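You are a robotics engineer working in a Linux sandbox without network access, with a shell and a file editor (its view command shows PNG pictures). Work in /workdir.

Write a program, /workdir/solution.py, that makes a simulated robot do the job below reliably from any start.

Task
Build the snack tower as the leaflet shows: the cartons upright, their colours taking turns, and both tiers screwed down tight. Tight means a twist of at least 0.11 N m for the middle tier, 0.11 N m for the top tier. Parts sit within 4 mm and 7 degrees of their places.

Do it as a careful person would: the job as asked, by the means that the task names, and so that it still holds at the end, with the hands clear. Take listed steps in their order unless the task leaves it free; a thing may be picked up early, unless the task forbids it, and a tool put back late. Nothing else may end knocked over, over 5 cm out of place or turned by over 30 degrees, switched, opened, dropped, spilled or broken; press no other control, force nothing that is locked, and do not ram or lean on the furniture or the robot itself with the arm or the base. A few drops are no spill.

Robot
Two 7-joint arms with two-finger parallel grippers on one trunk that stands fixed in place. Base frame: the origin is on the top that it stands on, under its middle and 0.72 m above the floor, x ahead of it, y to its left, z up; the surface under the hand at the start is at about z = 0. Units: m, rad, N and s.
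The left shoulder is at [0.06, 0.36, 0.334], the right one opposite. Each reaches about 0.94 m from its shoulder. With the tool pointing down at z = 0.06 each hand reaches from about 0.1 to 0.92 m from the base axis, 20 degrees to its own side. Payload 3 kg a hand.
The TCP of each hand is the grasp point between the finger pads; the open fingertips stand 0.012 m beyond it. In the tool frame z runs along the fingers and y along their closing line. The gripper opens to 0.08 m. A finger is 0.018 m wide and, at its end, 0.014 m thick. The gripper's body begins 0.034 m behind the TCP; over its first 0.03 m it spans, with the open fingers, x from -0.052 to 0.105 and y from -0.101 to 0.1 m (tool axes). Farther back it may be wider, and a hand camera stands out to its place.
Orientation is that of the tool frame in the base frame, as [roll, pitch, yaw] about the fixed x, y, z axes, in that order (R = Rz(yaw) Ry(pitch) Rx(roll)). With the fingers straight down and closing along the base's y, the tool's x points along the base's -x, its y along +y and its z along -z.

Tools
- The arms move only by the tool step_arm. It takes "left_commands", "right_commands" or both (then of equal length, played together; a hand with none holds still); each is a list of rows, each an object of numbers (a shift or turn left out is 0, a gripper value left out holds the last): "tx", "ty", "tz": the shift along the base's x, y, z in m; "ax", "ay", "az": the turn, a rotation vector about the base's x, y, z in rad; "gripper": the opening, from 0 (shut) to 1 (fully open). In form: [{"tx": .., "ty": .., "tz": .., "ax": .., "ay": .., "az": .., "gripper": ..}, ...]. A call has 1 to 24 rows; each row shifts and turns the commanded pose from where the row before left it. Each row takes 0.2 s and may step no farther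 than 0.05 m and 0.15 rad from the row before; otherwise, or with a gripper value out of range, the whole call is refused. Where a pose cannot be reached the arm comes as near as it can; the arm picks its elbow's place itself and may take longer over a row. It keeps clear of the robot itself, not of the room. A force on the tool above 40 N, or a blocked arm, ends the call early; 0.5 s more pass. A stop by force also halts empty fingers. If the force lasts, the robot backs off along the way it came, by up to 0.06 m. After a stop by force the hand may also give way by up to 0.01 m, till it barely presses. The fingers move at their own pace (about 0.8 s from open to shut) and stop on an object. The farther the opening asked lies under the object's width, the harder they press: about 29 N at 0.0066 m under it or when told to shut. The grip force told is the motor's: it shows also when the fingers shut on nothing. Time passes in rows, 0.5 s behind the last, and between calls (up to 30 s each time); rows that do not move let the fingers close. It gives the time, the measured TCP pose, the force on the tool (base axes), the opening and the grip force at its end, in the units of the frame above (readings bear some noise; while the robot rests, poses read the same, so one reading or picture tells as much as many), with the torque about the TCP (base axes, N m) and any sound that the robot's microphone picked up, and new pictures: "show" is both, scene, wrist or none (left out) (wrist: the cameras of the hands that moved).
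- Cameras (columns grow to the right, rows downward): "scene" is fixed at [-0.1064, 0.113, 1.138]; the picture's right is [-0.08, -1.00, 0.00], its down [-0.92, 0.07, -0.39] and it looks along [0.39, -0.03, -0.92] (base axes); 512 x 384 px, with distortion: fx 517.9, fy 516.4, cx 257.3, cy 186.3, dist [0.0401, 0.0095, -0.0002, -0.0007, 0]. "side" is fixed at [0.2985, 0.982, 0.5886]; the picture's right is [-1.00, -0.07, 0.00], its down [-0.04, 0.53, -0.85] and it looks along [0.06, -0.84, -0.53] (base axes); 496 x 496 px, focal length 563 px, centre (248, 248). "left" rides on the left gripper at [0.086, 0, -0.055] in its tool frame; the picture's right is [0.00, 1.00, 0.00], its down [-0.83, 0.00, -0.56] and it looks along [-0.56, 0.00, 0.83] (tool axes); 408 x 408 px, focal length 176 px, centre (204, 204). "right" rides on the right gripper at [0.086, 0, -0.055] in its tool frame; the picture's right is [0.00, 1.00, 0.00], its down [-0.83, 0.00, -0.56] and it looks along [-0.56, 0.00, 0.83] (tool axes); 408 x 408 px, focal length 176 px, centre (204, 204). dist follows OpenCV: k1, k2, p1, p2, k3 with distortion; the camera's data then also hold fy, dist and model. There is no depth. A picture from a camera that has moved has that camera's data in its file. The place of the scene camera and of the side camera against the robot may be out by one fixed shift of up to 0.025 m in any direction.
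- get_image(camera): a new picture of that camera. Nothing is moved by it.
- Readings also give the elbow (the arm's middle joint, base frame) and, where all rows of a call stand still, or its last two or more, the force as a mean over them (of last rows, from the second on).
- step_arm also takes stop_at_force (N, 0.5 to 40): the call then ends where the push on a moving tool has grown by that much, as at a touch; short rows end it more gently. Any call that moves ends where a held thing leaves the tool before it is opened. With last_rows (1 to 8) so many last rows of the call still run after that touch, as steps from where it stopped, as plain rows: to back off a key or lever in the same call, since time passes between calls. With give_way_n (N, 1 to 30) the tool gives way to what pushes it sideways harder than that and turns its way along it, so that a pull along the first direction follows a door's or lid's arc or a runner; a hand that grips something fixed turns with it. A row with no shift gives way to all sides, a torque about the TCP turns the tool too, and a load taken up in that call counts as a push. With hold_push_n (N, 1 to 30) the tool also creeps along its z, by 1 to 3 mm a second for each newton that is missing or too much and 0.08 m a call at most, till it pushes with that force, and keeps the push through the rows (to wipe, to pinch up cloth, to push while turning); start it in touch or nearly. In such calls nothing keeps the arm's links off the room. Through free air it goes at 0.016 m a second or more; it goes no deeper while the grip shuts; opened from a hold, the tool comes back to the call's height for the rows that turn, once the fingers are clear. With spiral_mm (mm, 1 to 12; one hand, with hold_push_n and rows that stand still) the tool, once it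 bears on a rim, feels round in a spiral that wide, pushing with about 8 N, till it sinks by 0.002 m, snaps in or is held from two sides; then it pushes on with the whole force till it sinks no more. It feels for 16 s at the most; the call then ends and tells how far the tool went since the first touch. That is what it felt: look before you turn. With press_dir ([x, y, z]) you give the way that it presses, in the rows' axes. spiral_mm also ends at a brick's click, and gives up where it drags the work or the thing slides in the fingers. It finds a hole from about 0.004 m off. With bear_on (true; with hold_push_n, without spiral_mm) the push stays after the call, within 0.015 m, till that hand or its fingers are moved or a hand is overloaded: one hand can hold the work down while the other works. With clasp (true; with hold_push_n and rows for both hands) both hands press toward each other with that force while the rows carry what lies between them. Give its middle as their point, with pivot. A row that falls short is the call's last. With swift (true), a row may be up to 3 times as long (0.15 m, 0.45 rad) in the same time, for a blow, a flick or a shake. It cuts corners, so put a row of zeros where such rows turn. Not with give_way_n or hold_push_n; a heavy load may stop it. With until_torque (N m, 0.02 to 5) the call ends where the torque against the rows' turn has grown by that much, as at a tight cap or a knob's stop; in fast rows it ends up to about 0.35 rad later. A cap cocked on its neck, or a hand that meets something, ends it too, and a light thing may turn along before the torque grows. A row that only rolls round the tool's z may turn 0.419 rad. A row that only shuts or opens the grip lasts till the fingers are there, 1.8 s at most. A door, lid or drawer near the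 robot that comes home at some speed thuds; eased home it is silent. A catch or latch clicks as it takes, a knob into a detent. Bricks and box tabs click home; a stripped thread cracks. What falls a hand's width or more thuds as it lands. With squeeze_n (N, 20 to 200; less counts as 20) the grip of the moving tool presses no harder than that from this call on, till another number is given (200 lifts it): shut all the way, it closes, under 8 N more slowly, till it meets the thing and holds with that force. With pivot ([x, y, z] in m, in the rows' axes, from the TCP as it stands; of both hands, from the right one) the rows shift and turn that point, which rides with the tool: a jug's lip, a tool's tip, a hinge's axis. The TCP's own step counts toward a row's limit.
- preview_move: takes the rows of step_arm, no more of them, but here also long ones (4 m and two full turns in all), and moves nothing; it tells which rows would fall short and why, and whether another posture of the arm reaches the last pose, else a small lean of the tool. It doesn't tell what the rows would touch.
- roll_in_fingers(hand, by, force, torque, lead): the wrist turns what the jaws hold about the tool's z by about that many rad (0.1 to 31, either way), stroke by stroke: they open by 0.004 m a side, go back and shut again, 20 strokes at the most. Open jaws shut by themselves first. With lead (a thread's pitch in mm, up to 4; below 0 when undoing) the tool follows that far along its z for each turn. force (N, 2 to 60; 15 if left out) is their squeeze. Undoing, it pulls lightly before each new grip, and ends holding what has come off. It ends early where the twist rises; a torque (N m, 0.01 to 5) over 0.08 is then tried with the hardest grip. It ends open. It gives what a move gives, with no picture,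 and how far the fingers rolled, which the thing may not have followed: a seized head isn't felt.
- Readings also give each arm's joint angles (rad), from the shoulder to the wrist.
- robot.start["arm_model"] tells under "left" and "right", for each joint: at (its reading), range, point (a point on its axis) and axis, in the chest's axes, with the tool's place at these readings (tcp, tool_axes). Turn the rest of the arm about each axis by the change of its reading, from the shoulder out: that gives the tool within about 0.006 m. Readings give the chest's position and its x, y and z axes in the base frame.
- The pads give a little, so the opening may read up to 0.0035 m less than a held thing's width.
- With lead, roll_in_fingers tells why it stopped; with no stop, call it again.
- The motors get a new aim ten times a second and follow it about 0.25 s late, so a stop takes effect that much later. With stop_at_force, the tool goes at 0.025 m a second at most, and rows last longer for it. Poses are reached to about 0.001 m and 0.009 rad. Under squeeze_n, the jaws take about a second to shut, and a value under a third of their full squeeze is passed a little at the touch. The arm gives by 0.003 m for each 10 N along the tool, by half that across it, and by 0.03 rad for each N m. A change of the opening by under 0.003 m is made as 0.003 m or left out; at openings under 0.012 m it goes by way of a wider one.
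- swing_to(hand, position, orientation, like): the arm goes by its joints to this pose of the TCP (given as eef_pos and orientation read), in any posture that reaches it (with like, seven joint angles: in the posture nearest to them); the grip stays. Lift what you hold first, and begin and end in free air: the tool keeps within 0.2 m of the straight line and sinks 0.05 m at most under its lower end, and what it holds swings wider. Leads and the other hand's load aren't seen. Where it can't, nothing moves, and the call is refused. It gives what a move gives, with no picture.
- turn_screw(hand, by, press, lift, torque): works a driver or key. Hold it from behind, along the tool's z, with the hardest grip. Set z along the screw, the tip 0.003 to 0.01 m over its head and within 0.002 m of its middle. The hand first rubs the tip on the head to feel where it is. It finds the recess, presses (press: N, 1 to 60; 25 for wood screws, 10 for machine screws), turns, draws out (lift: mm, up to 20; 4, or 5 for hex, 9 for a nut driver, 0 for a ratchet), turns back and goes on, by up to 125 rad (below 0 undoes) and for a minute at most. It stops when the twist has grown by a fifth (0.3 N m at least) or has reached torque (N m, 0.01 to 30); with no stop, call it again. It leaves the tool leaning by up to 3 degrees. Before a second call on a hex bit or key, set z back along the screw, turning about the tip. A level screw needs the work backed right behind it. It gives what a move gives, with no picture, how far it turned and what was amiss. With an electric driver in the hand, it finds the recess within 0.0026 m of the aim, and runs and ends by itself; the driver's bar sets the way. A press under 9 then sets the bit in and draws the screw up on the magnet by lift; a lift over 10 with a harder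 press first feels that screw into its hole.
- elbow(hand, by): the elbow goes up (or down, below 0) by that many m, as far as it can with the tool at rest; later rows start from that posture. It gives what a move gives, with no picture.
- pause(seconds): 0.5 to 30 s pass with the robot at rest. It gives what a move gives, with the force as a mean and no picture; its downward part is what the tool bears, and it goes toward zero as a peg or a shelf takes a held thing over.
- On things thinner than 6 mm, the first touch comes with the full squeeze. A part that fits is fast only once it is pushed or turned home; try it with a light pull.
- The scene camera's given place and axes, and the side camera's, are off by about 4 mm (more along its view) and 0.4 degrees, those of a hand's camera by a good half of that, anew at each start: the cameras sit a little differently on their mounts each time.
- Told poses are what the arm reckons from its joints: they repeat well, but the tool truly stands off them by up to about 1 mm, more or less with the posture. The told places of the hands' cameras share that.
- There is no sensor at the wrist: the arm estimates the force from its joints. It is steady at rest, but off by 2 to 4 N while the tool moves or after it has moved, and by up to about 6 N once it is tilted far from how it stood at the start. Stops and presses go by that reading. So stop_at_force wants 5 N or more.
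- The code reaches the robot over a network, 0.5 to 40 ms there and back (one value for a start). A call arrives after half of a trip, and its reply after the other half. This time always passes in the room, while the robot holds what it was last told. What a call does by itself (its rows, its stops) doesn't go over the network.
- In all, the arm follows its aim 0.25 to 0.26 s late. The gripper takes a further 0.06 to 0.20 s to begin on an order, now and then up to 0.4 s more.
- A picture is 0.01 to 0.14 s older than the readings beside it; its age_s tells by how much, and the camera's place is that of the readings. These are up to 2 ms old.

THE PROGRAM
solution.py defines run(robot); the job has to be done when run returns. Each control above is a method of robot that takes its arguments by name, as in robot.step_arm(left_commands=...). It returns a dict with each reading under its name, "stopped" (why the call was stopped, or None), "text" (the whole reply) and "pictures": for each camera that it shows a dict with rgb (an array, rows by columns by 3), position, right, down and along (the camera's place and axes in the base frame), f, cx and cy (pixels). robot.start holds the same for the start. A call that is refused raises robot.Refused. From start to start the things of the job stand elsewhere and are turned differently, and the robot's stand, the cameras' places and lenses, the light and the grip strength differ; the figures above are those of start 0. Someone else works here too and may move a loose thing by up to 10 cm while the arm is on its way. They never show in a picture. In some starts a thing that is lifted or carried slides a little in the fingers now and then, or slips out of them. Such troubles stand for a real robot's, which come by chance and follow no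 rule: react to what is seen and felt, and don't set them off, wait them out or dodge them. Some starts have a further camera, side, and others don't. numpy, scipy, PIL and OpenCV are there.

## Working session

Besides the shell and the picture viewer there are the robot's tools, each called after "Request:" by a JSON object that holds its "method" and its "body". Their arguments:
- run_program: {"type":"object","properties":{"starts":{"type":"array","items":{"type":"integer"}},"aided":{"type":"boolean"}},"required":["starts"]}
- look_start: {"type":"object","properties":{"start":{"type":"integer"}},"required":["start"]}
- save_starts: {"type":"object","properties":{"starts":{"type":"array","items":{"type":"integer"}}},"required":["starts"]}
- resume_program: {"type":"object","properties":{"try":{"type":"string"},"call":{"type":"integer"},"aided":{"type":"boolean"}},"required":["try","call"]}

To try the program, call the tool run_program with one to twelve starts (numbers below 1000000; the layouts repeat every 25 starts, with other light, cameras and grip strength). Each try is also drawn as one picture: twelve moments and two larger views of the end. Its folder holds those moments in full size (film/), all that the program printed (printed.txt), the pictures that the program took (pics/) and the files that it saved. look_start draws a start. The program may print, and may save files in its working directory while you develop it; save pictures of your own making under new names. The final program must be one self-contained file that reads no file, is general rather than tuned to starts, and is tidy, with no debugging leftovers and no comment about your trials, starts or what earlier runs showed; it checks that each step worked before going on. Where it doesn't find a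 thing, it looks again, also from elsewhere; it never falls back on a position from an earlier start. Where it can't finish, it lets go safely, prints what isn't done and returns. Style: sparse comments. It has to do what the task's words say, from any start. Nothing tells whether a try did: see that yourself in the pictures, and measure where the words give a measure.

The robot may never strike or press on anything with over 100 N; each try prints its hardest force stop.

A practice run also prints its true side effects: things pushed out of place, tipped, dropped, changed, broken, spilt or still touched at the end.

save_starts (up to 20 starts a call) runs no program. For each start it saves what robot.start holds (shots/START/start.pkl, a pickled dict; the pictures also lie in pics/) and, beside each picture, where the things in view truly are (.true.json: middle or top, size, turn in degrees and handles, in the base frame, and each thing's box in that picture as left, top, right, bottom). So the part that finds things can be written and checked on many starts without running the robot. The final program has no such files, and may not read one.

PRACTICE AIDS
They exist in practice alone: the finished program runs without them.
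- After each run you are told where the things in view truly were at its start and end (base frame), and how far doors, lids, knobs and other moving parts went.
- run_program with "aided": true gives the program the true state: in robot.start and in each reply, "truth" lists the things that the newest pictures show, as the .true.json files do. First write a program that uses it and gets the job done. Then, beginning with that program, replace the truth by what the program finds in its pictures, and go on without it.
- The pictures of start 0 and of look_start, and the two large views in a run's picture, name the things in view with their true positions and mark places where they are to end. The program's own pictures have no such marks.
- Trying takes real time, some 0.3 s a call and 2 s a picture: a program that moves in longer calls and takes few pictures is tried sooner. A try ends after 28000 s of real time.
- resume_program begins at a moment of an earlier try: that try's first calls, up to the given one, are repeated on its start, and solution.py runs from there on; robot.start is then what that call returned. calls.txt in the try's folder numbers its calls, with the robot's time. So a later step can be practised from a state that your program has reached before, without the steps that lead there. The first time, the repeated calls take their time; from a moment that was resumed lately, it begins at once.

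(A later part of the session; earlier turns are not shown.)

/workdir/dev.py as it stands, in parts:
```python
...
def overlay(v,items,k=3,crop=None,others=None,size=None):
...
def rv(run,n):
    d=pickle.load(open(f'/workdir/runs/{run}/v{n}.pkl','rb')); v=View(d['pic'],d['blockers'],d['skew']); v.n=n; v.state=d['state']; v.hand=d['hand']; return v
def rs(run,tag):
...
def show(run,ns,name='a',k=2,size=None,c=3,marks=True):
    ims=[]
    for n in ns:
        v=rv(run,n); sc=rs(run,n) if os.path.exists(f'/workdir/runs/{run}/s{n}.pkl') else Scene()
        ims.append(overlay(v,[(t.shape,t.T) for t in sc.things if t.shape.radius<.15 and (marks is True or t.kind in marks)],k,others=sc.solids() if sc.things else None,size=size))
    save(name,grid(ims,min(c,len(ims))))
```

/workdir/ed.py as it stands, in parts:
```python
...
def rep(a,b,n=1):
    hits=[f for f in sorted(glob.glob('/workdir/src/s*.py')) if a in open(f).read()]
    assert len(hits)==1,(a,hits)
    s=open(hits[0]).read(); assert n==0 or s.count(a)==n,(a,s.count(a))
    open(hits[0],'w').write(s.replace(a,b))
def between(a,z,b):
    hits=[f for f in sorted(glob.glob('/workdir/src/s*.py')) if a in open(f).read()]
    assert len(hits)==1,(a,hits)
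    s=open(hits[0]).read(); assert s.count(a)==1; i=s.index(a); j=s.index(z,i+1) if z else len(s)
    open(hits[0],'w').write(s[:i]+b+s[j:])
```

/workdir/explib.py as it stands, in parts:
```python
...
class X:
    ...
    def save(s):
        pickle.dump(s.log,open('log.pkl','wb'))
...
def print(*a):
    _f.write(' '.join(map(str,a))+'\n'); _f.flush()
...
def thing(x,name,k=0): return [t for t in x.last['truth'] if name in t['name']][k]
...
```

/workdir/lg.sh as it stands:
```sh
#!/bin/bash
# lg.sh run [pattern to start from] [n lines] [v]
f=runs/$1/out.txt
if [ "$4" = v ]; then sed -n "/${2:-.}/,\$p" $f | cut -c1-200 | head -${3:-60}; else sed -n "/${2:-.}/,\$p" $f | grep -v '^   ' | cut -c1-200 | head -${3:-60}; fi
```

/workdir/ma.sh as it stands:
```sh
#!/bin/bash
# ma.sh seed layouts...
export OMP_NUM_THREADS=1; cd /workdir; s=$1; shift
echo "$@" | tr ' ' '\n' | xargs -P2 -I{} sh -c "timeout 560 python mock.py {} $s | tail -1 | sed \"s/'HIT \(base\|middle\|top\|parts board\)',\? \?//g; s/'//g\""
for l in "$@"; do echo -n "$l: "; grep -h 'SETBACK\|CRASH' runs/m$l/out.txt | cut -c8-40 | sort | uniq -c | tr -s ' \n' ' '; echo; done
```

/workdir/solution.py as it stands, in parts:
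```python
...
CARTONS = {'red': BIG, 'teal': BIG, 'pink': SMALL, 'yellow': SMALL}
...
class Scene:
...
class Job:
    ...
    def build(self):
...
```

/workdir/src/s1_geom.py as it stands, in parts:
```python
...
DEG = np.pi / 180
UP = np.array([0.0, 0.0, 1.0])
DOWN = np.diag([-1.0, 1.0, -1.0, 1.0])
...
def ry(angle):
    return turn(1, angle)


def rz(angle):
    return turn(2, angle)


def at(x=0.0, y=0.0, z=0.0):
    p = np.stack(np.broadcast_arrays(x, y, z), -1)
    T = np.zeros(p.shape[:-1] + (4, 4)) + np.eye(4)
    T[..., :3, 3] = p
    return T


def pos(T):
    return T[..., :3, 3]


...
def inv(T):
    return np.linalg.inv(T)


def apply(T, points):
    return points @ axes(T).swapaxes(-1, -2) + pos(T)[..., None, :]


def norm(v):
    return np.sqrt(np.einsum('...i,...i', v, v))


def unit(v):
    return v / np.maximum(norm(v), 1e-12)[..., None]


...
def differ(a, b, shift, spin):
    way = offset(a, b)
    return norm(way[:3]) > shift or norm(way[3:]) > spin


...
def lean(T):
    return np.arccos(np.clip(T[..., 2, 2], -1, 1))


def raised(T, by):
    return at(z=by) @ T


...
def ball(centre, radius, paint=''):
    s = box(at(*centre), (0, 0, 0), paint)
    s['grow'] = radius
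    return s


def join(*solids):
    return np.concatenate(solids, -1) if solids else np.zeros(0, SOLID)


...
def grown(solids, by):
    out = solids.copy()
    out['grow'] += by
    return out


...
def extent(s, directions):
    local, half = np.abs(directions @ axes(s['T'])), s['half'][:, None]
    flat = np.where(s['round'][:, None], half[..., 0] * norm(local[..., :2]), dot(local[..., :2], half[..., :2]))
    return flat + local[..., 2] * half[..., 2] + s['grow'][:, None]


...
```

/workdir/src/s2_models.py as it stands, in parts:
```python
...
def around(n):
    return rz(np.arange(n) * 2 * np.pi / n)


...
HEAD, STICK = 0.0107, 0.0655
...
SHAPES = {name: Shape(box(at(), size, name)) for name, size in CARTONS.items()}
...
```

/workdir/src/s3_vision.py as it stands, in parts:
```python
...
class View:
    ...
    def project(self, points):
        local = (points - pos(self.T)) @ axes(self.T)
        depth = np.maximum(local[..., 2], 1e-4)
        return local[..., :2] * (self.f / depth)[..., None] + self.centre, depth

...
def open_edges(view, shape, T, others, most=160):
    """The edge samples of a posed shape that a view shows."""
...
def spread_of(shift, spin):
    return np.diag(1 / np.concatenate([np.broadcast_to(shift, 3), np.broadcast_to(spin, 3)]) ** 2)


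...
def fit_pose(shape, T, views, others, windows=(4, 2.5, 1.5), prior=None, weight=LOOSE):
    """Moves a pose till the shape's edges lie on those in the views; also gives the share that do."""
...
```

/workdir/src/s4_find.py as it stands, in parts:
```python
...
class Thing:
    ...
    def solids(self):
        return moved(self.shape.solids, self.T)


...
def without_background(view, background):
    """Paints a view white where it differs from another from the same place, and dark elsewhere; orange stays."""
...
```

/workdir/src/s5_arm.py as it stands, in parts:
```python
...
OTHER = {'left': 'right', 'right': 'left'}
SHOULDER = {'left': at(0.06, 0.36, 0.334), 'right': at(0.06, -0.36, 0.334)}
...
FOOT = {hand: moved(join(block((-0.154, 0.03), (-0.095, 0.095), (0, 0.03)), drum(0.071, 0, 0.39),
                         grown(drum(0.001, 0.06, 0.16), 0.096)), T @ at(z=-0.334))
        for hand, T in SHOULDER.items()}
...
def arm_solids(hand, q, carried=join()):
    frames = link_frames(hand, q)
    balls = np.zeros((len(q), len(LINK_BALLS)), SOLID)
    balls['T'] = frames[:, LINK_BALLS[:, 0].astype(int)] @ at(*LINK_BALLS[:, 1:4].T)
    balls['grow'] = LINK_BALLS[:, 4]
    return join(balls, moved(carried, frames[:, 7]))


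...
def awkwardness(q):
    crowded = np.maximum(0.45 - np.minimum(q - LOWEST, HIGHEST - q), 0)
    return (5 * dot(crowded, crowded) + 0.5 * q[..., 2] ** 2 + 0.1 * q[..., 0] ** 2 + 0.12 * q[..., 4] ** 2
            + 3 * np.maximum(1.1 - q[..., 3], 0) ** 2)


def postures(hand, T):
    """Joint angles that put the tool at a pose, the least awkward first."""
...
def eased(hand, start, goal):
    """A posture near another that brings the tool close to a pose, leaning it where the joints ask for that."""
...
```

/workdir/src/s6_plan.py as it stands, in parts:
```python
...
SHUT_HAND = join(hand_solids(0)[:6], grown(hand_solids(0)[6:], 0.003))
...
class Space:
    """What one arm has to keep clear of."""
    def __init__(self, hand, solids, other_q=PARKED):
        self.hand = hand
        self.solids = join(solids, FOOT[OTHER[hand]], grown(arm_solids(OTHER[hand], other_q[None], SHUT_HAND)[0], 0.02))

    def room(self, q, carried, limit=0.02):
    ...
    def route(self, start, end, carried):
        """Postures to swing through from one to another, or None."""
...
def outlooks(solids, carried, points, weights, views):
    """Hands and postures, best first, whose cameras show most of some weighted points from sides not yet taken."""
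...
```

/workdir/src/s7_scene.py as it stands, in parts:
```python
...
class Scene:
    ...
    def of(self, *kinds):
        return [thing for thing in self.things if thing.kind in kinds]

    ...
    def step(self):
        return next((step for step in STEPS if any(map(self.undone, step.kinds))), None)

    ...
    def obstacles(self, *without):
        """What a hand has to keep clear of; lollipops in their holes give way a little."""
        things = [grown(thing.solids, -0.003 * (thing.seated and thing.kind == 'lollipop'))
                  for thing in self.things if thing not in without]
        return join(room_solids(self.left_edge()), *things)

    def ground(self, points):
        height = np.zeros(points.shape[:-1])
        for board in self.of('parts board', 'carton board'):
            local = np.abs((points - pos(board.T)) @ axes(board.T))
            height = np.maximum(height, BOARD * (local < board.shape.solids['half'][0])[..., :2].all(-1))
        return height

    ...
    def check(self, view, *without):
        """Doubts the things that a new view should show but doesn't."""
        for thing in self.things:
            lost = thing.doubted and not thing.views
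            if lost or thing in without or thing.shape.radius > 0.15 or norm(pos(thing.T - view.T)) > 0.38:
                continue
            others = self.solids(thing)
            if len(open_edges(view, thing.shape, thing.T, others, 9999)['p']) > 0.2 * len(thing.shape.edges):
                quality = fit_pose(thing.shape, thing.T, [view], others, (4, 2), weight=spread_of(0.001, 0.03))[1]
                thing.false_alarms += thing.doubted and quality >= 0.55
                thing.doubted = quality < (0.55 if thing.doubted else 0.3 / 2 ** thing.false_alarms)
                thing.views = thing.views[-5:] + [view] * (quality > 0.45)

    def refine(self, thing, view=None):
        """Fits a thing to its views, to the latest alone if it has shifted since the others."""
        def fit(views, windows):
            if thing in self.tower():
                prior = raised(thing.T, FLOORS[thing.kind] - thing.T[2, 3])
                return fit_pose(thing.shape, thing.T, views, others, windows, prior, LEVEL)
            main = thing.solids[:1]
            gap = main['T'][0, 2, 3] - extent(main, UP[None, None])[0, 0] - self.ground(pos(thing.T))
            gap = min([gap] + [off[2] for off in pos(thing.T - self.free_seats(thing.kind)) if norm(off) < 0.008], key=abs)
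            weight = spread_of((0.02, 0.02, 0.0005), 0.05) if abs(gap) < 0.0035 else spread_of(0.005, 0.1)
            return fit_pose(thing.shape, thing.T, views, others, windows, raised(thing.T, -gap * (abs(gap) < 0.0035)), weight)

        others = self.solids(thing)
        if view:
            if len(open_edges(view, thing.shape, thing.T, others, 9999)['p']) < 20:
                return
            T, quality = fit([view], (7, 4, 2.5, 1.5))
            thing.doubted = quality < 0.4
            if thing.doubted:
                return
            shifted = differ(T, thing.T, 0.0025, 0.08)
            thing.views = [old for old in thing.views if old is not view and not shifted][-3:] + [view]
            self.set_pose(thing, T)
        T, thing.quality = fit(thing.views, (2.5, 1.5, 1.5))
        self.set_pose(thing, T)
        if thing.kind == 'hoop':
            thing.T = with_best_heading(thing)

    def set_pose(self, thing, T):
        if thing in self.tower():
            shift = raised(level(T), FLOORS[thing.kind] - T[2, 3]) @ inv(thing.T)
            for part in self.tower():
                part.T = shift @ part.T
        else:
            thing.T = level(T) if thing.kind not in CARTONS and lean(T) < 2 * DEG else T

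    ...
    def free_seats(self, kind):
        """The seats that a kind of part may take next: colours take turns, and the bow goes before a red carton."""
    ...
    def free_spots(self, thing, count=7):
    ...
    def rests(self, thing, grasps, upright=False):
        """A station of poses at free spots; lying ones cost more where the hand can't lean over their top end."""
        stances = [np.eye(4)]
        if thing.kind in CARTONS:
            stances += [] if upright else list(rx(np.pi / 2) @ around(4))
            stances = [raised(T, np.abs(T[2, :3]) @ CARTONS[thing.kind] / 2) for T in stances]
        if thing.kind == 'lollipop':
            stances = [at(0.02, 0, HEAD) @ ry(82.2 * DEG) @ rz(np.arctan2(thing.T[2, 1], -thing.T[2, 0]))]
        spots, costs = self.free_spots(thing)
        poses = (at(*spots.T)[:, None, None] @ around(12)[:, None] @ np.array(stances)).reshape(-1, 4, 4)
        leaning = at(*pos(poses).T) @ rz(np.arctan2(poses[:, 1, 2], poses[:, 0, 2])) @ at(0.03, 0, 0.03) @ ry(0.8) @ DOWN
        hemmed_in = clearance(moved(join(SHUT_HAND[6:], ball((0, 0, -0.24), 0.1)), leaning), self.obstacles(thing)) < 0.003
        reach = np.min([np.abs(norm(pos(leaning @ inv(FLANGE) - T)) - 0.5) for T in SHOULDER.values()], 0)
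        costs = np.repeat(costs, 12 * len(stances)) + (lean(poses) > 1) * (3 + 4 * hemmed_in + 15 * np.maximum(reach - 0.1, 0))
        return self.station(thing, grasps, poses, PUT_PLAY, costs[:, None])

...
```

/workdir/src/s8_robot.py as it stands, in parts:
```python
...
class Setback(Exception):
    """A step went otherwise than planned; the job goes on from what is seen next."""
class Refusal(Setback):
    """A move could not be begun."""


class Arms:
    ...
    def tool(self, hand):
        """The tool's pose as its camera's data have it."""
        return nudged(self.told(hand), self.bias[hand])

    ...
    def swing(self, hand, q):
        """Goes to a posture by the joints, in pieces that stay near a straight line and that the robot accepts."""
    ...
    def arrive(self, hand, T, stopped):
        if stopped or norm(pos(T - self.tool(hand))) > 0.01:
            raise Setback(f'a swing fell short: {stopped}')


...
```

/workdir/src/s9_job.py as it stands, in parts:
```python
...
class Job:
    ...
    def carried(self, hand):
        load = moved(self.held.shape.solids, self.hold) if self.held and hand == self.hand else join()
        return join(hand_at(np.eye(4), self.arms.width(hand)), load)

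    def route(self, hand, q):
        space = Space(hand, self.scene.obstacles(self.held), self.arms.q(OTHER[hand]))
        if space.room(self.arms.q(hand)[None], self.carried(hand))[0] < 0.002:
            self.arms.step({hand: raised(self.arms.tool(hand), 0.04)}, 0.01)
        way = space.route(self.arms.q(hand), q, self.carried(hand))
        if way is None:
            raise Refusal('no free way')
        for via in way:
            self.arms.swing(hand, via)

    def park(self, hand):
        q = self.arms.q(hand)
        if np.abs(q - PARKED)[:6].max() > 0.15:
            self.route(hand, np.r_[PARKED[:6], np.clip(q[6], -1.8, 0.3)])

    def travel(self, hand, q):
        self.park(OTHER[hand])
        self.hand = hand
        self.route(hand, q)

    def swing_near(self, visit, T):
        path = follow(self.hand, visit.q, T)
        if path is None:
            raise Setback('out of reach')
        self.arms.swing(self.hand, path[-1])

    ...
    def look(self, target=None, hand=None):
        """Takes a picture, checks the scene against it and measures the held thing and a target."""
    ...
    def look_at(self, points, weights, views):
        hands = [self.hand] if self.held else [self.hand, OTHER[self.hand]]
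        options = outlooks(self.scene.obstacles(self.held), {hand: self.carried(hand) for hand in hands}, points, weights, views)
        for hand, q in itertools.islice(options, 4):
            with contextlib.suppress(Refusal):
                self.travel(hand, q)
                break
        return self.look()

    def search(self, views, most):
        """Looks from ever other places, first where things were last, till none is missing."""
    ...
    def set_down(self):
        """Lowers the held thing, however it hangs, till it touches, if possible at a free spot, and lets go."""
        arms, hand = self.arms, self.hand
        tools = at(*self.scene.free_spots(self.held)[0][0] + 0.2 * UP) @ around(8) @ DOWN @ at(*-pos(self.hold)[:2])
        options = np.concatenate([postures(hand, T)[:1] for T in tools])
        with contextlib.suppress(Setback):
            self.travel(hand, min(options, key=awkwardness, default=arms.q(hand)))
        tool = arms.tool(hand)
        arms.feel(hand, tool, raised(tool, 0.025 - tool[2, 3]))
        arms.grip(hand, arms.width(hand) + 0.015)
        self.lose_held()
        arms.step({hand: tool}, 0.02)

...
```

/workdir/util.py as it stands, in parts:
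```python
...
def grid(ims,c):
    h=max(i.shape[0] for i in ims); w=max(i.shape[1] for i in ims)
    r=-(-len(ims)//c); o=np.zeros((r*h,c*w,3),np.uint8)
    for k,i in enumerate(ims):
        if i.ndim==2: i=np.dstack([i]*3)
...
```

```bash
cd /workdir && export OMP_NUM_THREADS=1 && cat ed.py && python - <<'E'
from ed import *
rep("""            stances = [at(0.02, 0, HEAD) @ ry(82.2 * DEG) @ rz(np.arctan2(thing.T[2, 1], -thing.T[2, 0]))]
""","""            rolls = rz(np.arctan2(thing.T[2, 1], -thing.T[2, 0])) @ around(36 if len(grasps) < 3 else 1)
            stances = [at(0.02, 0, HEAD + drop) @ ry(82.2 * DEG) @ roll for drop in (0, 0.003) for roll in rolls]
""")
rep("""        tools = at(*self.scene.free_spots(self.held)[0][0] + 0.2 * UP) @ around(8) @ DOWN @ at(*-pos(self.hold)[:2])
        options = np.concatenate([postures(hand, T)[:1] for T in tools])
        with contextlib.suppress(Setback):
            self.travel(hand, min(options, key=awkwardness, default=arms.q(hand)))
""","""        options = [(min(cost, 9) + awkwardness(q), q) for spot, cost in zip(*self.scene.free_spots(self.held))
                   for T in at(*spot + 0.2 * UP) @ around(8) @ DOWN @ at(*-pos(self.hold)[:2]) for q in postures(hand, T)[:1]]
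        self.travel_to_any((hand, q) for _, q in sorted(options, key=lambda option: option[0]))
""")
rep("""        options = outlooks(self.scene.obstacles(self.held), {hand: self.carried(hand) for hand in hands}, points, weights, views)
        for hand, q in itertools.islice(options, 4):
            with contextlib.suppress(Refusal):
                self.travel(hand, q)
                break
        return self.look()
""","""        carried = {hand: self.carried(hand) for hand in hands}
        self.travel_to_any(outlooks(self.scene.obstacles(self.held), carried, points, weights, views))
        return self.look()
""")
rep("""    def swing_near(self, visit, T):""","""    def travel_to_any(self, options):
        for hand, q in itertools.islice(options, 4):
            with contextlib.suppress(Refusal):
                self.travel(hand, q)
                break

    def swing_near(self, visit, T):""")
between("""    def route(self, hand, q):
        space = Space(""","""    def park(self""","""    def route(self, hand, q):
        space = Space(hand, self.scene.obstacles(self.held), self.arms.q(OTHER[hand]))
        if space.room(self.arms.q(hand)[None], self.carried(hand))[0] < 0.002:
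            self.back_off(space)
        way = space.route(self.arms.q(hand), q, self.carried(hand))
        if way is None:
            raise Refusal('no free way')
        try:
            for via in way:
                self.arms.swing(hand, via)
        except Refusal:
            self.back_off(space)
            raise

    def back_off(self, space):
        \"\"\"Moves a hand a little way up, to the side on which there is most room.\"\"\"
        def room(T):
            return space.room(eased(hand, self.arms.q(hand), T)[None], self.carried(hand), 0.08)[0]

        hand, shifts = space.hand, 0.04 * UP + 0.03 * np.vstack([0 * UP, around(6)[:, :3, 0]])
        self.arms.step({hand: max(at(*shifts.T) @ self.arms.tool(hand), key=room)}, 0.01)

""")
rep("""        if stopped or norm(pos(T - self.tool(hand))) > 0.01:
            raise Setback(f'a swing fell short: {stopped}')
""","""        if stopped:
            raise Setback(stopped)
        if norm(pos(T - self.tool(hand))) > 0.01:
            raise Refusal('a swing fell short')
""")
rep('''"""A move could not be begun."""''','''"""A move could not be made."""''')
rep("""        self.solids = join(solids, FOOT[OTHER[hand]], grown(arm_solids(OTHER[hand], other_q[None], SHUT_HAND)[0], 0.02))
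""","""        other_arm = grown(arm_solids(OTHER[hand], other_q[None], SHUT_HAND)[0], 0.02)
        self.solids = join(solids, other_arm, FOOT[OTHER[hand]], ball(pos(SHOULDER[OTHER[hand]]), 0.125))
""")
between("""            main = thing.solids[:1]
""","""        others = self.solids(thing)
        if view:""","""            fits = [fit_pose(thing.shape, T, views, others, windows, T, spread_of((0.02, 0.02, 0.0005), 0.05))
                    for T in self.resting_poses(thing, views[-1])]
            fits = fits or [fit_pose(thing.shape, thing.T, views, others, windows, thing.T, spread_of(0.005, 0.1))]
            return max(fits, key=lambda found: found[1])

""")
rep("""    def refine(self, thing, view=None):""","""    def resting_poses(self, thing, view):
        \"\"\"A thing's pose put down on what is close under it; at a board's edge that is either of two levels.\"\"\"
        main, ray = thing.solids[:1], unit(pos(thing.T - view.T))
        floors = np.unique(self.ground(pos(thing.T) + 0.008 * around(4)[:, :3, 0]))
        gaps = main['T'][0, 2, 3] - extent(main, UP[None, None])[0, 0] - floors
        gap = min([*gaps] + [off[2] for off in pos(thing.T - self.free_seats(thing.kind)) if norm(off) < 0.008], key=abs)
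        if len(gaps) > 1 and abs(gap) < 0.005 and ray[2] < -0.5:
            return at(*np.outer(ray / ray[2], -gaps)) @ thing.T
        return [raised(thing.T, -gap)] if abs(gap) < 0.0035 else []

    def refine(self, thing, view=None):""")
E
sed -n '/^def fit_pose/,/^def /p' src/s3_vision.py | head -50
```

```text
import glob
def rep(a,b,n=1):
    hits=[f for f in sorted(glob.glob('/workdir/src/s*.py')) if a in open(f).read()]
    assert len(hits)==1,(a,hits)
    s=open(hits[0]).read(); assert n==0 or s.count(a)==n,(a,s.count(a))
    open(hits[0],'w').write(s.replace(a,b))
def between(a,z,b):
    hits=[f for f in sorted(glob.glob('/workdir/src/s*.py')) if a in open(f).read()]
    assert len(hits)==1,(a,hits)
    s=open(hits[0]).read(); assert s.count(a)==1; i=s.index(a); j=s.index(z,i+1) if z else len(s)
    open(hits[0],'w').write(s[:i]+b+s[j:])
def fit_pose(shape, T, views, others, windows=(4, 2.5, 1.5), prior=None, weight=LOOSE):
    """Moves a pose till the shape's edges lie on those in the views; also gives the share that do."""
    prior = T if prior is None else prior
    quality, n = 0.0, 6 + len(views)
    # One more unknown for each view: how much blur and shade swell the outline.
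    stiffness = np.eye(n) / 0.2 ** 2
    stiffness[:6, :6] = weight
    for window in windows:
        rows = [(np.zeros((0, n)), [], [], [], [])]
        for view, column in zip(views, np.eye(len(views))):
            e = open_edges(view, shape, T, others, most=max(90, 420 // len(views)))
            shift, clear = match_edges(view, e, window)
            J = e['gain'][:, None] * np.hstack([e['normal'], cross(e['p'] - pos(T), e['normal'])])
            trust = clear * np.where(e['plain'], 0.5, 1) * min(1, 50 / max(len(shift), 1)) / 0.5 ** 2
            rows.append((np.hstack([J, np.outer(e['rim'], column)]), shift, trust, clear, np.where(e['plain'], 0.25, 1)))
        J, shift, trust, clear, share = (np.concatenate(column) for column in zip(*rows))
        if len(shift) < 8:
            return T, 0.0
        pull, step = np.r_[offset(prior, T), np.zeros(len(views))], np.zeros(n)
        for scale in window * np.array([1.0, 0.6, 0.45, 0.35, 0.35]):
            w = trust / (1 + ((shift - J @ step) / scale) ** 2) ** 1.5
            step = np.linalg.solve(J.T @ (J * w[:, None]) + stiffness, J.T @ (w * shift) + stiffness @ pull)
        T = nudged(T, step[:6])
        quality = float((share * clear * np.exp(-0.5 * ((shift - J @ step) / 0.8) ** 2)).sum() / (share.sum() + 4))
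    return T, quality


def camera_skew(pictures, width):
```

```bash
cd /workdir && export OMP_NUM_THREADS=1 && cat > t5.py <<'E'
from dev import *
run='025_start16'
for n in (20,21,22,23,26,29,30,32,38):
    sc=rs(run,n-1 if os.path.exists(f'runs/{run}/s{n-1}.pkl') else n); t=min(sc.of('lollipop'),key=lambda t:norm(pos(t.T)-[.229,-.419,.018])); v=rv(run,n)
    b=sc.of('parts board')[0]; a=pos(t.T).copy()
    rp=sc.resting_poses(t,v); sc.refine(t,v); print(n,a,len(rp),pos(t.T),round(t.quality,2),len(t.views),(np.abs(pos(inv(b.T)@t.T))-b.shape.solids['half'][0])[:2])
show(run,[20,21,22],'a',2,size=500)
E
python t5.py
```

```text
20 [ 0.2262 -0.4212  0.0113] 2 [ 0.2225 -0.4184  0.0107] 0.64 1 [ 0.0048 -0.0469]
21 [ 0.2226 -0.4191  0.0108] 2 [ 0.2221 -0.4146  0.0105] 0.58 1 [ 0.0052 -0.0506]
22 [ 0.2226 -0.4147  0.0105] 2 [ 0.2231 -0.4189  0.0106] 0.65 1 [ 0.0043 -0.0463]
23 [ 0.223  -0.4189  0.0107] 2 [ 0.2283 -0.4197  0.0188] 0.63 2 [-0.001  -0.0456]
26 [ 0.2226 -0.4192  0.0108] 2 [ 0.2282 -0.4193  0.0185] 0.67 4 [-0.0008 -0.046 ]
29 [ 0.2234 -0.4183  0.0108] 2 [ 0.2283 -0.4196  0.0188] 0.7 1 [-0.001  -0.0457]
30 [ 0.2233 -0.4212  0.0117] 2 [ 0.2158 -0.4183  0.0107] 0.46 1 [ 0.0115 -0.047 ]
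32 [ 0.2228 -0.4197  0.0107] 2 [ 0.2279 -0.4194  0.0187] 0.66 1 [-0.0006 -0.0459]
38 [ 0.2234 -0.4207  0.0116] 2 [ 0.2282 -0.4193  0.0188] 0.63 1 [-0.0009 -0.046 ]
```

View /workdir/v/a.png

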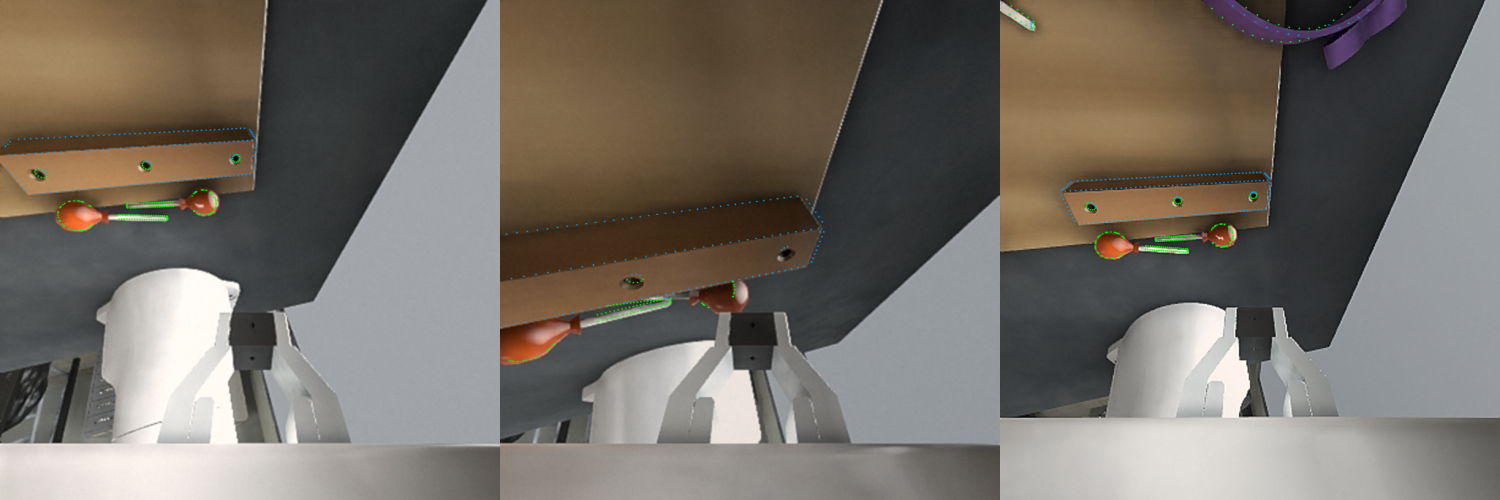

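```bash
cd /workdir && export OMP_NUM_THREADS=1 && python - <<'E'
from ed import *
rep("""            shifted = differ(T, thing.T, 0.0025, 0.08)
            thing.views = [old for old in thing.views if old is not view and not shifted][-3:] + [view]
            self.set_pose(thing, T)
""","""            thing.views = [old for old in thing.views if old is not view][-3:] + [view]
            if differ(T, thing.T, 0.0025, 0.08):
                common = fit(thing.views, (4, 2.5, 1.5))[0]
                if fit_pose(thing.shape, common, [view], others, (1.5,), weight=spread_of(0.0003, 0.005))[1] > quality - 0.07:
                    T = common
                else:
                    thing.views = [view]
            self.set_pose(thing, T)
""")
E
cat > t5.py <<'E'
from dev import *
run='025_start16'
sc=rs(run,19); t=min(sc.of('lollipop'),key=lambda t:norm(pos(t.T)-[.229,-.419,.018])); print([v.n for v in t.views]); sc.refine(t); print(pos(t.T),t.quality)
for n in (20,21,22,23,24,26,27,29,30,32,33,38,39):
    v=rv(run,n); sc.refine(t,v); print(n,pos(t.T),round(t.quality,2),len(t.views),t.doubted, round(lean(t.T)/DEG))
print([g['centre'] for g in v.state['truth'] if 'lolli' in g['name']], pos(t.T@at(z=-.0275)))
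E
python t5.py
```

```text
[14, 15, 16, 17, 18, 19]
[ 0.2288 -0.42    0.0186] 0.5850063149405554
20 [ 0.2231 -0.4168  0.0107] 0.68 1 False 76
21 [ 0.2427 -0.4129  0.0187] 0.45 1 False 82
22 [ 0.2232 -0.4189  0.0107] 0.65 1 False 76
23 [ 0.2225 -0.4184  0.0107] 0.65 2 False 75
24 [ 0.2225 -0.4184  0.0107] 0.65 2 False 75
26 [ 0.2282 -0.4204  0.0188] 0.64 3 False 74
27 [ 0.2375 -0.4197  0.0188] 0.42 1 False 81
29 [ 0.2283 -0.4198  0.0188] 0.69 1 False 75
30 [ 0.2283 -0.4198  0.0188] 0.69 1 True 75
32 [ 0.228  -0.4192  0.0188] 0.7 2 False 74
33 [ 0.228  -0.4192  0.0188] 0.7 2 True 74
38 [ 0.2282 -0.4192  0.0189] 0.69 3 False 74
39 [ 0.2283 -0.4197  0.0189] 0.67 4 False 75
[[0.219, -0.352, 0.012], [0.379, -0.302, 0.015], [0.227, -0.394, 0.012]] [ 0.2253 -0.3933  0.0117]
```

```bash
cd /workdir && export OMP_NUM_THREADS=1 && python - <<'E'
from ed import *
rep("""    def resting_poses(self, thing, view):""","""    def resting_poses(self, thing, views):""")
rep("""unit(pos(thing.T - view.T))
        floors""","""unit(pos(thing.T - views[-1].T))
        floors""")
rep("if len(gaps) > 1 and abs(gap) < 0.005 and ray[2] < -0.5:","if len(gaps) > 1 and len(views) > 2 and abs(gap) < 0.005 and ray[2] < -0.5:")
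rep("self.resting_poses(thing, views[-1])","self.resting_poses(thing, views)")
between("""            if len(open_edges(view, thing.shape, thing.T, others, 9999)['p']) < 20:
""","""        T, thing.quality = fit(thing.views, (2.5""","""            shown, facing = (len(open_edges(view, thing.shape, thing.T, solids, 9999)['p']) for solids in (others, join()))
            if shown < 20:
                return
            T, quality = fit([view], (7, 4, 2.5, 1.5))
            if shown < 0.7 * facing and 0.15 < quality < 0.55:
                return
            thing.doubted = quality < 0.4
            if thing.doubted:
                return
            thing.views = [old for old in thing.views if old is not view][-3:] + [view]
            if differ(T, thing.T, 0.0025, 0.08):
                common = fit(thing.views, (4, 2.5, 1.5))[0]
                if fit_pose(thing.shape, common, [view], others, (1.5,), weight=spread_of(0.0003, 0.005))[1] > quality - 0.07:
                    T = common
                else:
                    thing.views = [view]
            self.set_pose(thing, T)
""")
E
sed -i 's/v=rv(run,n); sc.refine(t,v);/v=rv(run,n); print([len(open_edges(v,t.shape,t.T,s,9999)["p"]) for s in (sc.solids(t),join())],end=" "); sc.refine(t,v);/' t5.py; python t5.py
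```

```text
[14, 15, 16, 17, 18, 19]
[ 0.2288 -0.42    0.0186] 0.5850063149405554
[86, 86] 20 [ 0.2285 -0.4198  0.0186] 0.69 4 False 75
[26, 68] 21 [ 0.2285 -0.4198  0.0186] 0.69 4 False 75
[86, 86] 22 [ 0.2286 -0.4199  0.0189] 0.67 4 False 73
[86, 86] 23 [ 0.2285 -0.4198  0.0189] 0.64 4 False 73
[21, 67] 24 [ 0.2285 -0.4198  0.0189] 0.64 4 False 73
[86, 86] 26 [ 0.2284 -0.4197  0.019 ] 0.64 4 False 73
[22, 66] 27 [ 0.2284 -0.4197  0.019 ] 0.64 4 False 73
[86, 86] 29 [ 0.2284 -0.4201  0.019 ] 0.66 4 False 74
[25, 69] 30 [ 0.2284 -0.4201  0.019 ] 0.66 4 False 74
[86, 86] 32 [ 0.2281 -0.4198  0.0188] 0.65 4 False 74
[22, 67] 33 [ 0.2281 -0.4198  0.0188] 0.65 4 False 74
[86, 86] 38 [ 0.2283 -0.4194  0.0189] 0.67 4 False 74
[24, 85] 39 [ 0.2283 -0.4197  0.0189] 0.67 4 False 75
[[0.219, -0.352, 0.012], [0.379, -0.302, 0.015], [0.227, -0.394, 0.012]] [ 0.2253 -0.3933  0.0116]
```

```bash
cd /workdir && export OMP_NUM_THREADS=1 && cat > build.py <<'E'
import glob,sys
s=''.join(open(f).read() for f in sorted(glob.glob('/workdir/src/s[0-9]*.py')))
if len(sys.argv)>1: s+=open('/workdir/hooks.py').read()+f'_LIMIT = {sys.argv[1]}\n'
if len(sys.argv)>2: s+=f"_und = Scene.undone\nScene.undone = lambda s, k: 0 if {dict(quick='k in CARTONS or k == chr(104)+chr(111)*2+chr(112)',nolol='k[:3] == chr(108)+chr(111)+chr(108)')[sys.argv[2]]} else _und(s, k)\n"
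open('/workdir/solution.py','w').write(s); compile(s,'solution.py','exec'); print(len(s.splitlines()),'lines')
E
./ma.sh 0 1 2; grep -A8 CRASH runs/m1/out.txt | tail -20; grep -c . mock.py
```

```text
1 0 left: [] turned [19, 19] calls 478 setbacks 12 aside 3 push 0 [HIT lollipop] 67s
2 0 left: [] turned [19, 19] calls 471 setbacks 6 aside 4 push 0 [] 69s
1:  3 it hangs otherwise than thought 6 out of reach 3 things are not where they were 
2:  1 the hole is not to be seen 5 things are not where they were 
107
```

```bash
cd /workdir && export OMP_NUM_THREADS=1 && ./lg.sh m1 'MOVE.*lollipop' 60 | grep -v '  look' | cut -c1-180; sed -n '/^def fit_held_lol\|^def _fhl\|fit_held_lollipop/,+6p' mock.py | head -20
```

```text
MOVE seat lollipop[ 0.231 -0.58   0.012] lean 83 -> [ 0.324 -0.084  0.266] lean 0 right cost 2.0 w21 tilt 30/54 [0.2s] real 42
SETBACK things are not where they were
MOVE seat lollipop[ 0.231 -0.58   0.012] lean 84 -> [ 0.324 -0.084  0.266] lean 0 right cost 2.2 w21 tilt 20/65 [0.2s] real 43
SETBACK things are not where they were
MOVE seat lollipop[ 0.231 -0.58   0.012] lean 83 -> [ 0.324 -0.084  0.266] lean 0 right cost 2.8 w21 tilt 30/54 [0.2s] real 44
 PUT seat lollipop[ 0.231 -0.58   0.128] lean 83 -> [ 0.324 -0.084  0.266] lean 0 right cost 0.7 w21 tilt 54 [0.0s]
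  stick [127, 128, 126, 129] d(-0.1 -0.7 0.6|5.2 2.3 -0.1) q0.72 tip(-2.7 5.2 0.9) shifts ['(0.2 -0.3 0.7)', '(-0.2 -0.1 0.5)'] err(-1.2 1.6 0.6) tilt 5.6/0
MOCK HIT top
 SEATED lollipop (0.1 -0.6 0.2|0.0 0.0 0.0)
MOVE aside lollipop[ 0.235 -0.499  0.006] lean 73 -> [ 0.47  -0.487  0.022] lean 82 right cost 6.2 w4 tilt 20/29 [0.5s] real 46
SETBACK things are not where they were
MOVE seat lollipop[ 0.248 -0.491  0.018] lean 71 -> [ 0.345 -0.093  0.266] lean 0 right cost 2.0 w21 tilt 10/62 [0.2s] real 46
 PUT seat lollipop[ 0.248 -0.493  0.132] lean 67 -> [ 0.345 -0.093  0.266] lean 0 right cost 0.9 w21 tilt 62 [0.0s]
  stick [136, 137, 135, 138] d(0.5 0.2 0.2|0.8 1.9 0.0) q0.80 tip(-1.7 1.1 0.3) shifts ['(0.2 -0.5 0.1)', '(0.5 0.1 0.7)'] err(-0.8 1.2 0.6) tilt 2.1/2
MOCK HIT top
 SEATED lollipop (0.5 -1.0 0.1|0.0 0.0 -0.0)
MOVE roll lollipop[ 0.315 -0.515  0.018] lean 85 -> [ 0.345 -0.51   0.018] lean 85 right cost 2.3 w0 tilt 0/0 [0.7s] real 49
MOCK HIT lollipop
MOCK HIT lollipop
MOCK HIT parts board
MOCK HIT lollipop
MOCK HIT parts board
MOCK HIT lollipop
MOCK HIT parts board
MOCK HIT lollipop
MOCK HIT parts board
MOCK HIT lollipop
MOCK HIT parts board
MOCK HIT lollipop
MOCK HIT parts board
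MOCK HIT parts board
 FOUND [0.4s] lollipop[ 0.34 -0.51  0.02] q0.93 missing {'side table': 1}
MOVE seat lollipop[ 0.345 -0.51   0.018] lean 85 -> [ 0.327 -0.107  0.266] lean 0 right cost 3.3 w21 tilt 40/45 [0.8s] real 52
 PUT seat lollipop[ 0.345 -0.51   0.134] lean 85 -> [ 0.327 -0.107  0.266] lean 0 right cost 1.6 w21 tilt 45 [0.0s]
```

```bash
cd /workdir && export OMP_NUM_THREADS=1 && grep 'stick\|SETBACK' runs/m1/out.txt | tail -22 | cut -c1-170 | sed 's/shifts.*\] //'; cat > lol.py <<'E'
from dev import *
import re
def sticks(run): return [eval(re.search(r'stick (\[.*?\])',l).group(1)) for l in open(f'runs/{run}/out.txt') if '  stick [' in l]
def lolims(run,ns,size=250):
    sc=rs(run,ns[0]); T=sc.held.T; ims=[]
    for a,b in ((0,2),(1,3)):
        v=rv(run,ns[a]); bg=rv(run,ns[b]); P=v.project(apply(T,np.outer([0.012,-STICK-.07],UP)))[0]; c=P.mean(0); r=np.abs(P[0]-P[1]).max()/2+14
        for k in range(2):
            im=overlay(v,[(SHAPES['lollipop'],T)]*k,3); M=np.array([[1,0,-(c[0]-r)*3],[0,1,-(c[1]-r)*3]])*size/(6*r)
            ims.append(cv2.warpAffine(cv2.GaussianBlur(im,(0,0),.6),M,(size,size)))
            if not k: without_background(v,bg)
    return ims
if __name__=='__main__':
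    ims=[]
    for a in sys.argv[1:]:
        run,ks=a.split(':'); S=sticks(run)
        for k in ks.split(','): ims+=lolims(run,S[int(k)],330)
    save('a',grid(ims,4))
E
python lol.py m1:0,2
```

```text
SETBACK things are not where they were
SETBACK things are not where they were
  stick [127, 128, 126, 129] d(-0.1 -0.7 0.6|5.2 2.3 -0.1) q0.72 tip(-2.7 5.2 0.9) err(-1.2 1.6 0.6) tilt 5.6/0
SETBACK things are not where they were
  stick [136, 137, 135, 138] d(0.5 0.2 0.2|0.8 1.9 0.0) q0.80 tip(-1.7 1.1 0.3) err(-0.8 1.2 0.6) tilt 2.1/2
SETBACK out of reach
SETBACK out of reach
SETBACK out of reach
SETBACK out of reach
SETBACK out of reach
SETBACK out of reach
  stick [155, 156, 154, 157] d(0.2 -0.6 1.2|-18.6 9.3 -1.8) q0.82 tip(-10.6 -21.2 5.4) err(-4.6 -9.4 2.9) tilt 20.8/0
SETBACK it hangs otherwise than thought
  stick [166, 167, 165, 168] d(0.4 0.7 1.1|-19.3 1.8 -1.0) q0.76 tip(-1.8 -20.9 4.8) err(-0.5 -8.0 2.7) tilt 19.4/1
SETBACK it hangs otherwise than thought
  stick [170, 171, 169, 172] d(-0.4 -1.0 0.3|-18.1 4.9 -0.3) q0.87 tip(-6.0 -21.3 3.8) err(-3.2 -18.0 1.6) tilt 18.7/19
SETBACK it hangs otherwise than thought
  stick [181, 182, 180, 183] d(0.7 -0.4 1.1|3.0 5.5 0.0) q0.81 tip(-5.5 3.0 1.4) err(-1.9 1.0 1.2) tilt 6.2/0
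```

View /workdir/v/a.png

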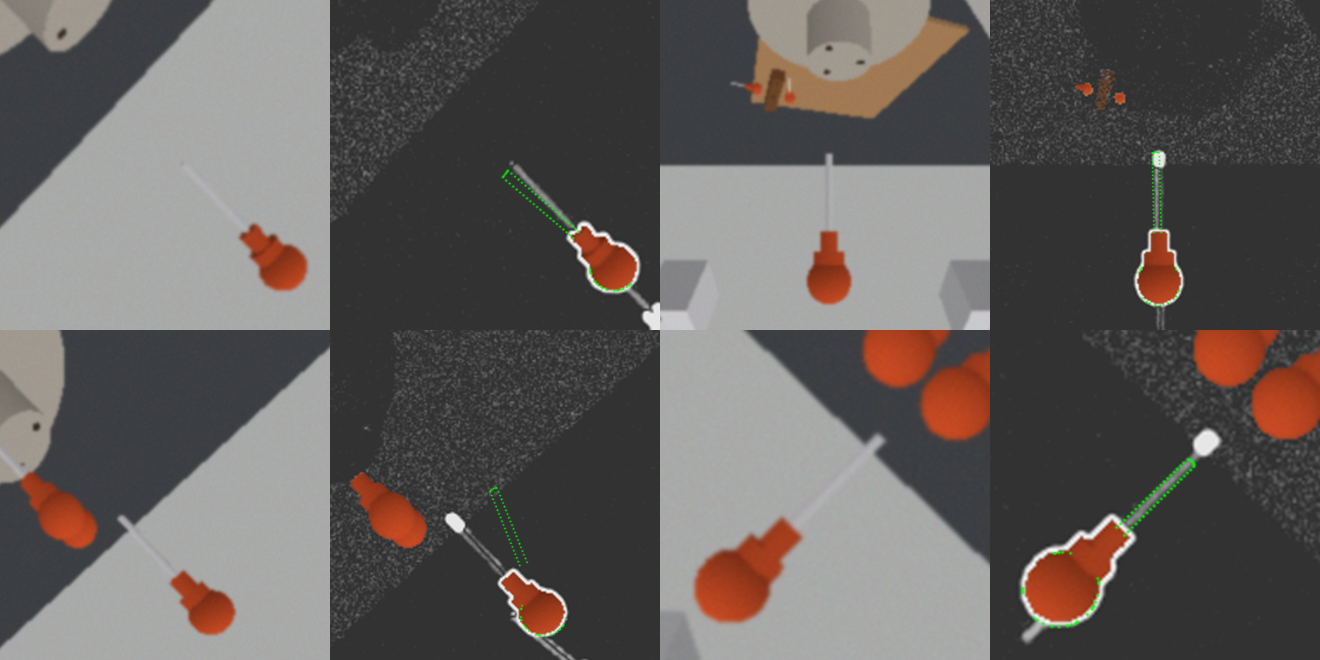

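```bash
cd /workdir && export OMP_NUM_THREADS=1 && sed -n '/^def lollipop_guesses/,/^def /p' src/s4_find.py; sed -n '/^class View/,/^def /p' src/s3_vision.py; grep -n "def best_fit" -A12 src/s4_find.py; grep -n 'def paint_masks' -A3 src/*.py; grep -n 'def lookup' -A5 src/*.py;  grep -n 'def apply' -A3 src/*.py
```

```text
def lollipop_guesses(head, views, tips=(0, 40, 55, 63, 70, 76, 82, 89, 96, 104), count=3):
    """Poses with the stick along the brightest lines that leave a head."""
    yaw, tip = mesh(np.arange(0, 360, 3) * DEG, np.array(tips) * DEG)
    poses = at(*head) @ rz(yaw) @ ry(tip)
    sticks = apply(poses, -np.linspace(0.026, STICK - 0.004, 8)[:, None] * UP)
    scores = np.zeros(len(poses))
    for view in views:
        aside = 0.0045 * unit(cross(poses[:, None, :3, 2], sticks - pos(view.T)))
        left, middle, right = mean_tone([view], 'white', np.stack([sticks - aside, sticks, sticks + aside]))
        scores += np.clip(middle - np.maximum(left, right), 0, 1).mean(1)
    guesses = []
    for _ in range(count):
        guesses.append(poses[scores.argmax()])
        scores[poses[:, :3, 2] @ guesses[-1][:3, 2] > 0.95] = -1
    return guesses


def find_painted(kind, wanted, views, others, height):
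class View:
    """A hand camera's picture, with what of the robot stood in its way."""

    def __init__(self, picture, blockers, skew=np.eye(4)):
        rgb = np.asarray(picture['rgb'], np.float32)
        pale = (np.ptp(rgb, axis=2) < 0.16 * rgb.max(2)) & (rgb.max(2) < 245)
        cast = rgb[pale].mean(0) if pale.sum() > 300 else np.ones(3, np.float32)
        self.rgb = rgb * np.clip(cast.mean() / cast, 0.95, 1.05)
        told = at(*picture['position'])
        told[:3, :3] = Rotation.from_matrix(np.array([picture[k] for k in ('right', 'down', 'along')]).T).as_matrix()
        self.T, self.tool = told @ skew, told @ inv(MOUNT)
        self.f, self.centre = picture['f'], np.array([picture['cx'], picture['cy']]) - 0.5
        self.blockers, self.last_row = blockers, BODY_ROW

    def project(self, points):
        local = (points - pos(self.T)) @ axes(self.T)
        depth = np.maximum(local[..., 2], 1e-4)
        return local[..., :2] * (self.f / depth)[..., None] + self.centre, depth

    def shows(self, pixels, margin=3):
        return ((pixels > margin) & (pixels < np.array([self.rgb.shape[1] - 1, self.last_row]) - margin)).all(-1)


def open_edges(view, shape, T, others, most=160):
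107:def best_fit(kind, poses, views, others, windows=(4, 2.5, 1.5), weight=LOOSE, count=5):
108-    things = []
109-    for T in poses:
110-        near = views if SHAPES[kind].radius > 0.15 else best_views(views, pos(T), count)
111-        things.append(Thing(kind, *fit_pose(SHAPES[kind], T, near, others, windows, weight=weight), near))
112-    return max(things, key=lambda thing: thing.quality)
113-
114-
115-def mean_tone(views, paint, points, apart_from=join()):
116-    total, count = 0.0, 1e-6
117-    for view in views:
118-        pixels = view.project(points)[0]
119-        valid = view.shows(pixels) & (lookup(np.float32(cover(view, apart_from)), pixels) == 0)
src/s4_find.py:166:def paint_masks(view):
src/s4_find.py-167-    hue, saturation, value = cv2.split(cv2.cvtColor(view.rgb, cv2.COLOR_RGB2HSV))
src/s4_find.py-168-    return {paint: ((hue - low) % 360 < high - low) & (saturation > least) & (value * saturation > 20)
src/s4_find.py-169-            for paint, (low, high, least) in HUES.items()}
src/s3_vision.py:13:def lookup(image, pixels):
src/s3_vision.py-14-    flat = pixels.reshape(-1, 2).astype(np.float32)
src/s3_vision.py-15-    padded = np.resize(flat, (-(-len(flat) // 512), 512, 2))
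src/s3_vision.py-16-    values = cv2.remap(image, padded, None, cv2.INTER_LINEAR, borderMode=cv2.BORDER_CONSTANT)
src/s3_vision.py-17-    return values.reshape((-1,) + image.shape[2:])[:len(flat)].reshape(pixels.shape[:-1] + image.shape[2:])
src/s3_vision.py-18-
src/s1_geom.py:67:def apply(T, points):
src/s1_geom.py-68-    return points @ axes(T).swapaxes(-1, -2) + pos(T)[..., None, :]
src/s1_geom.py-69-
src/s1_geom.py-70-
```

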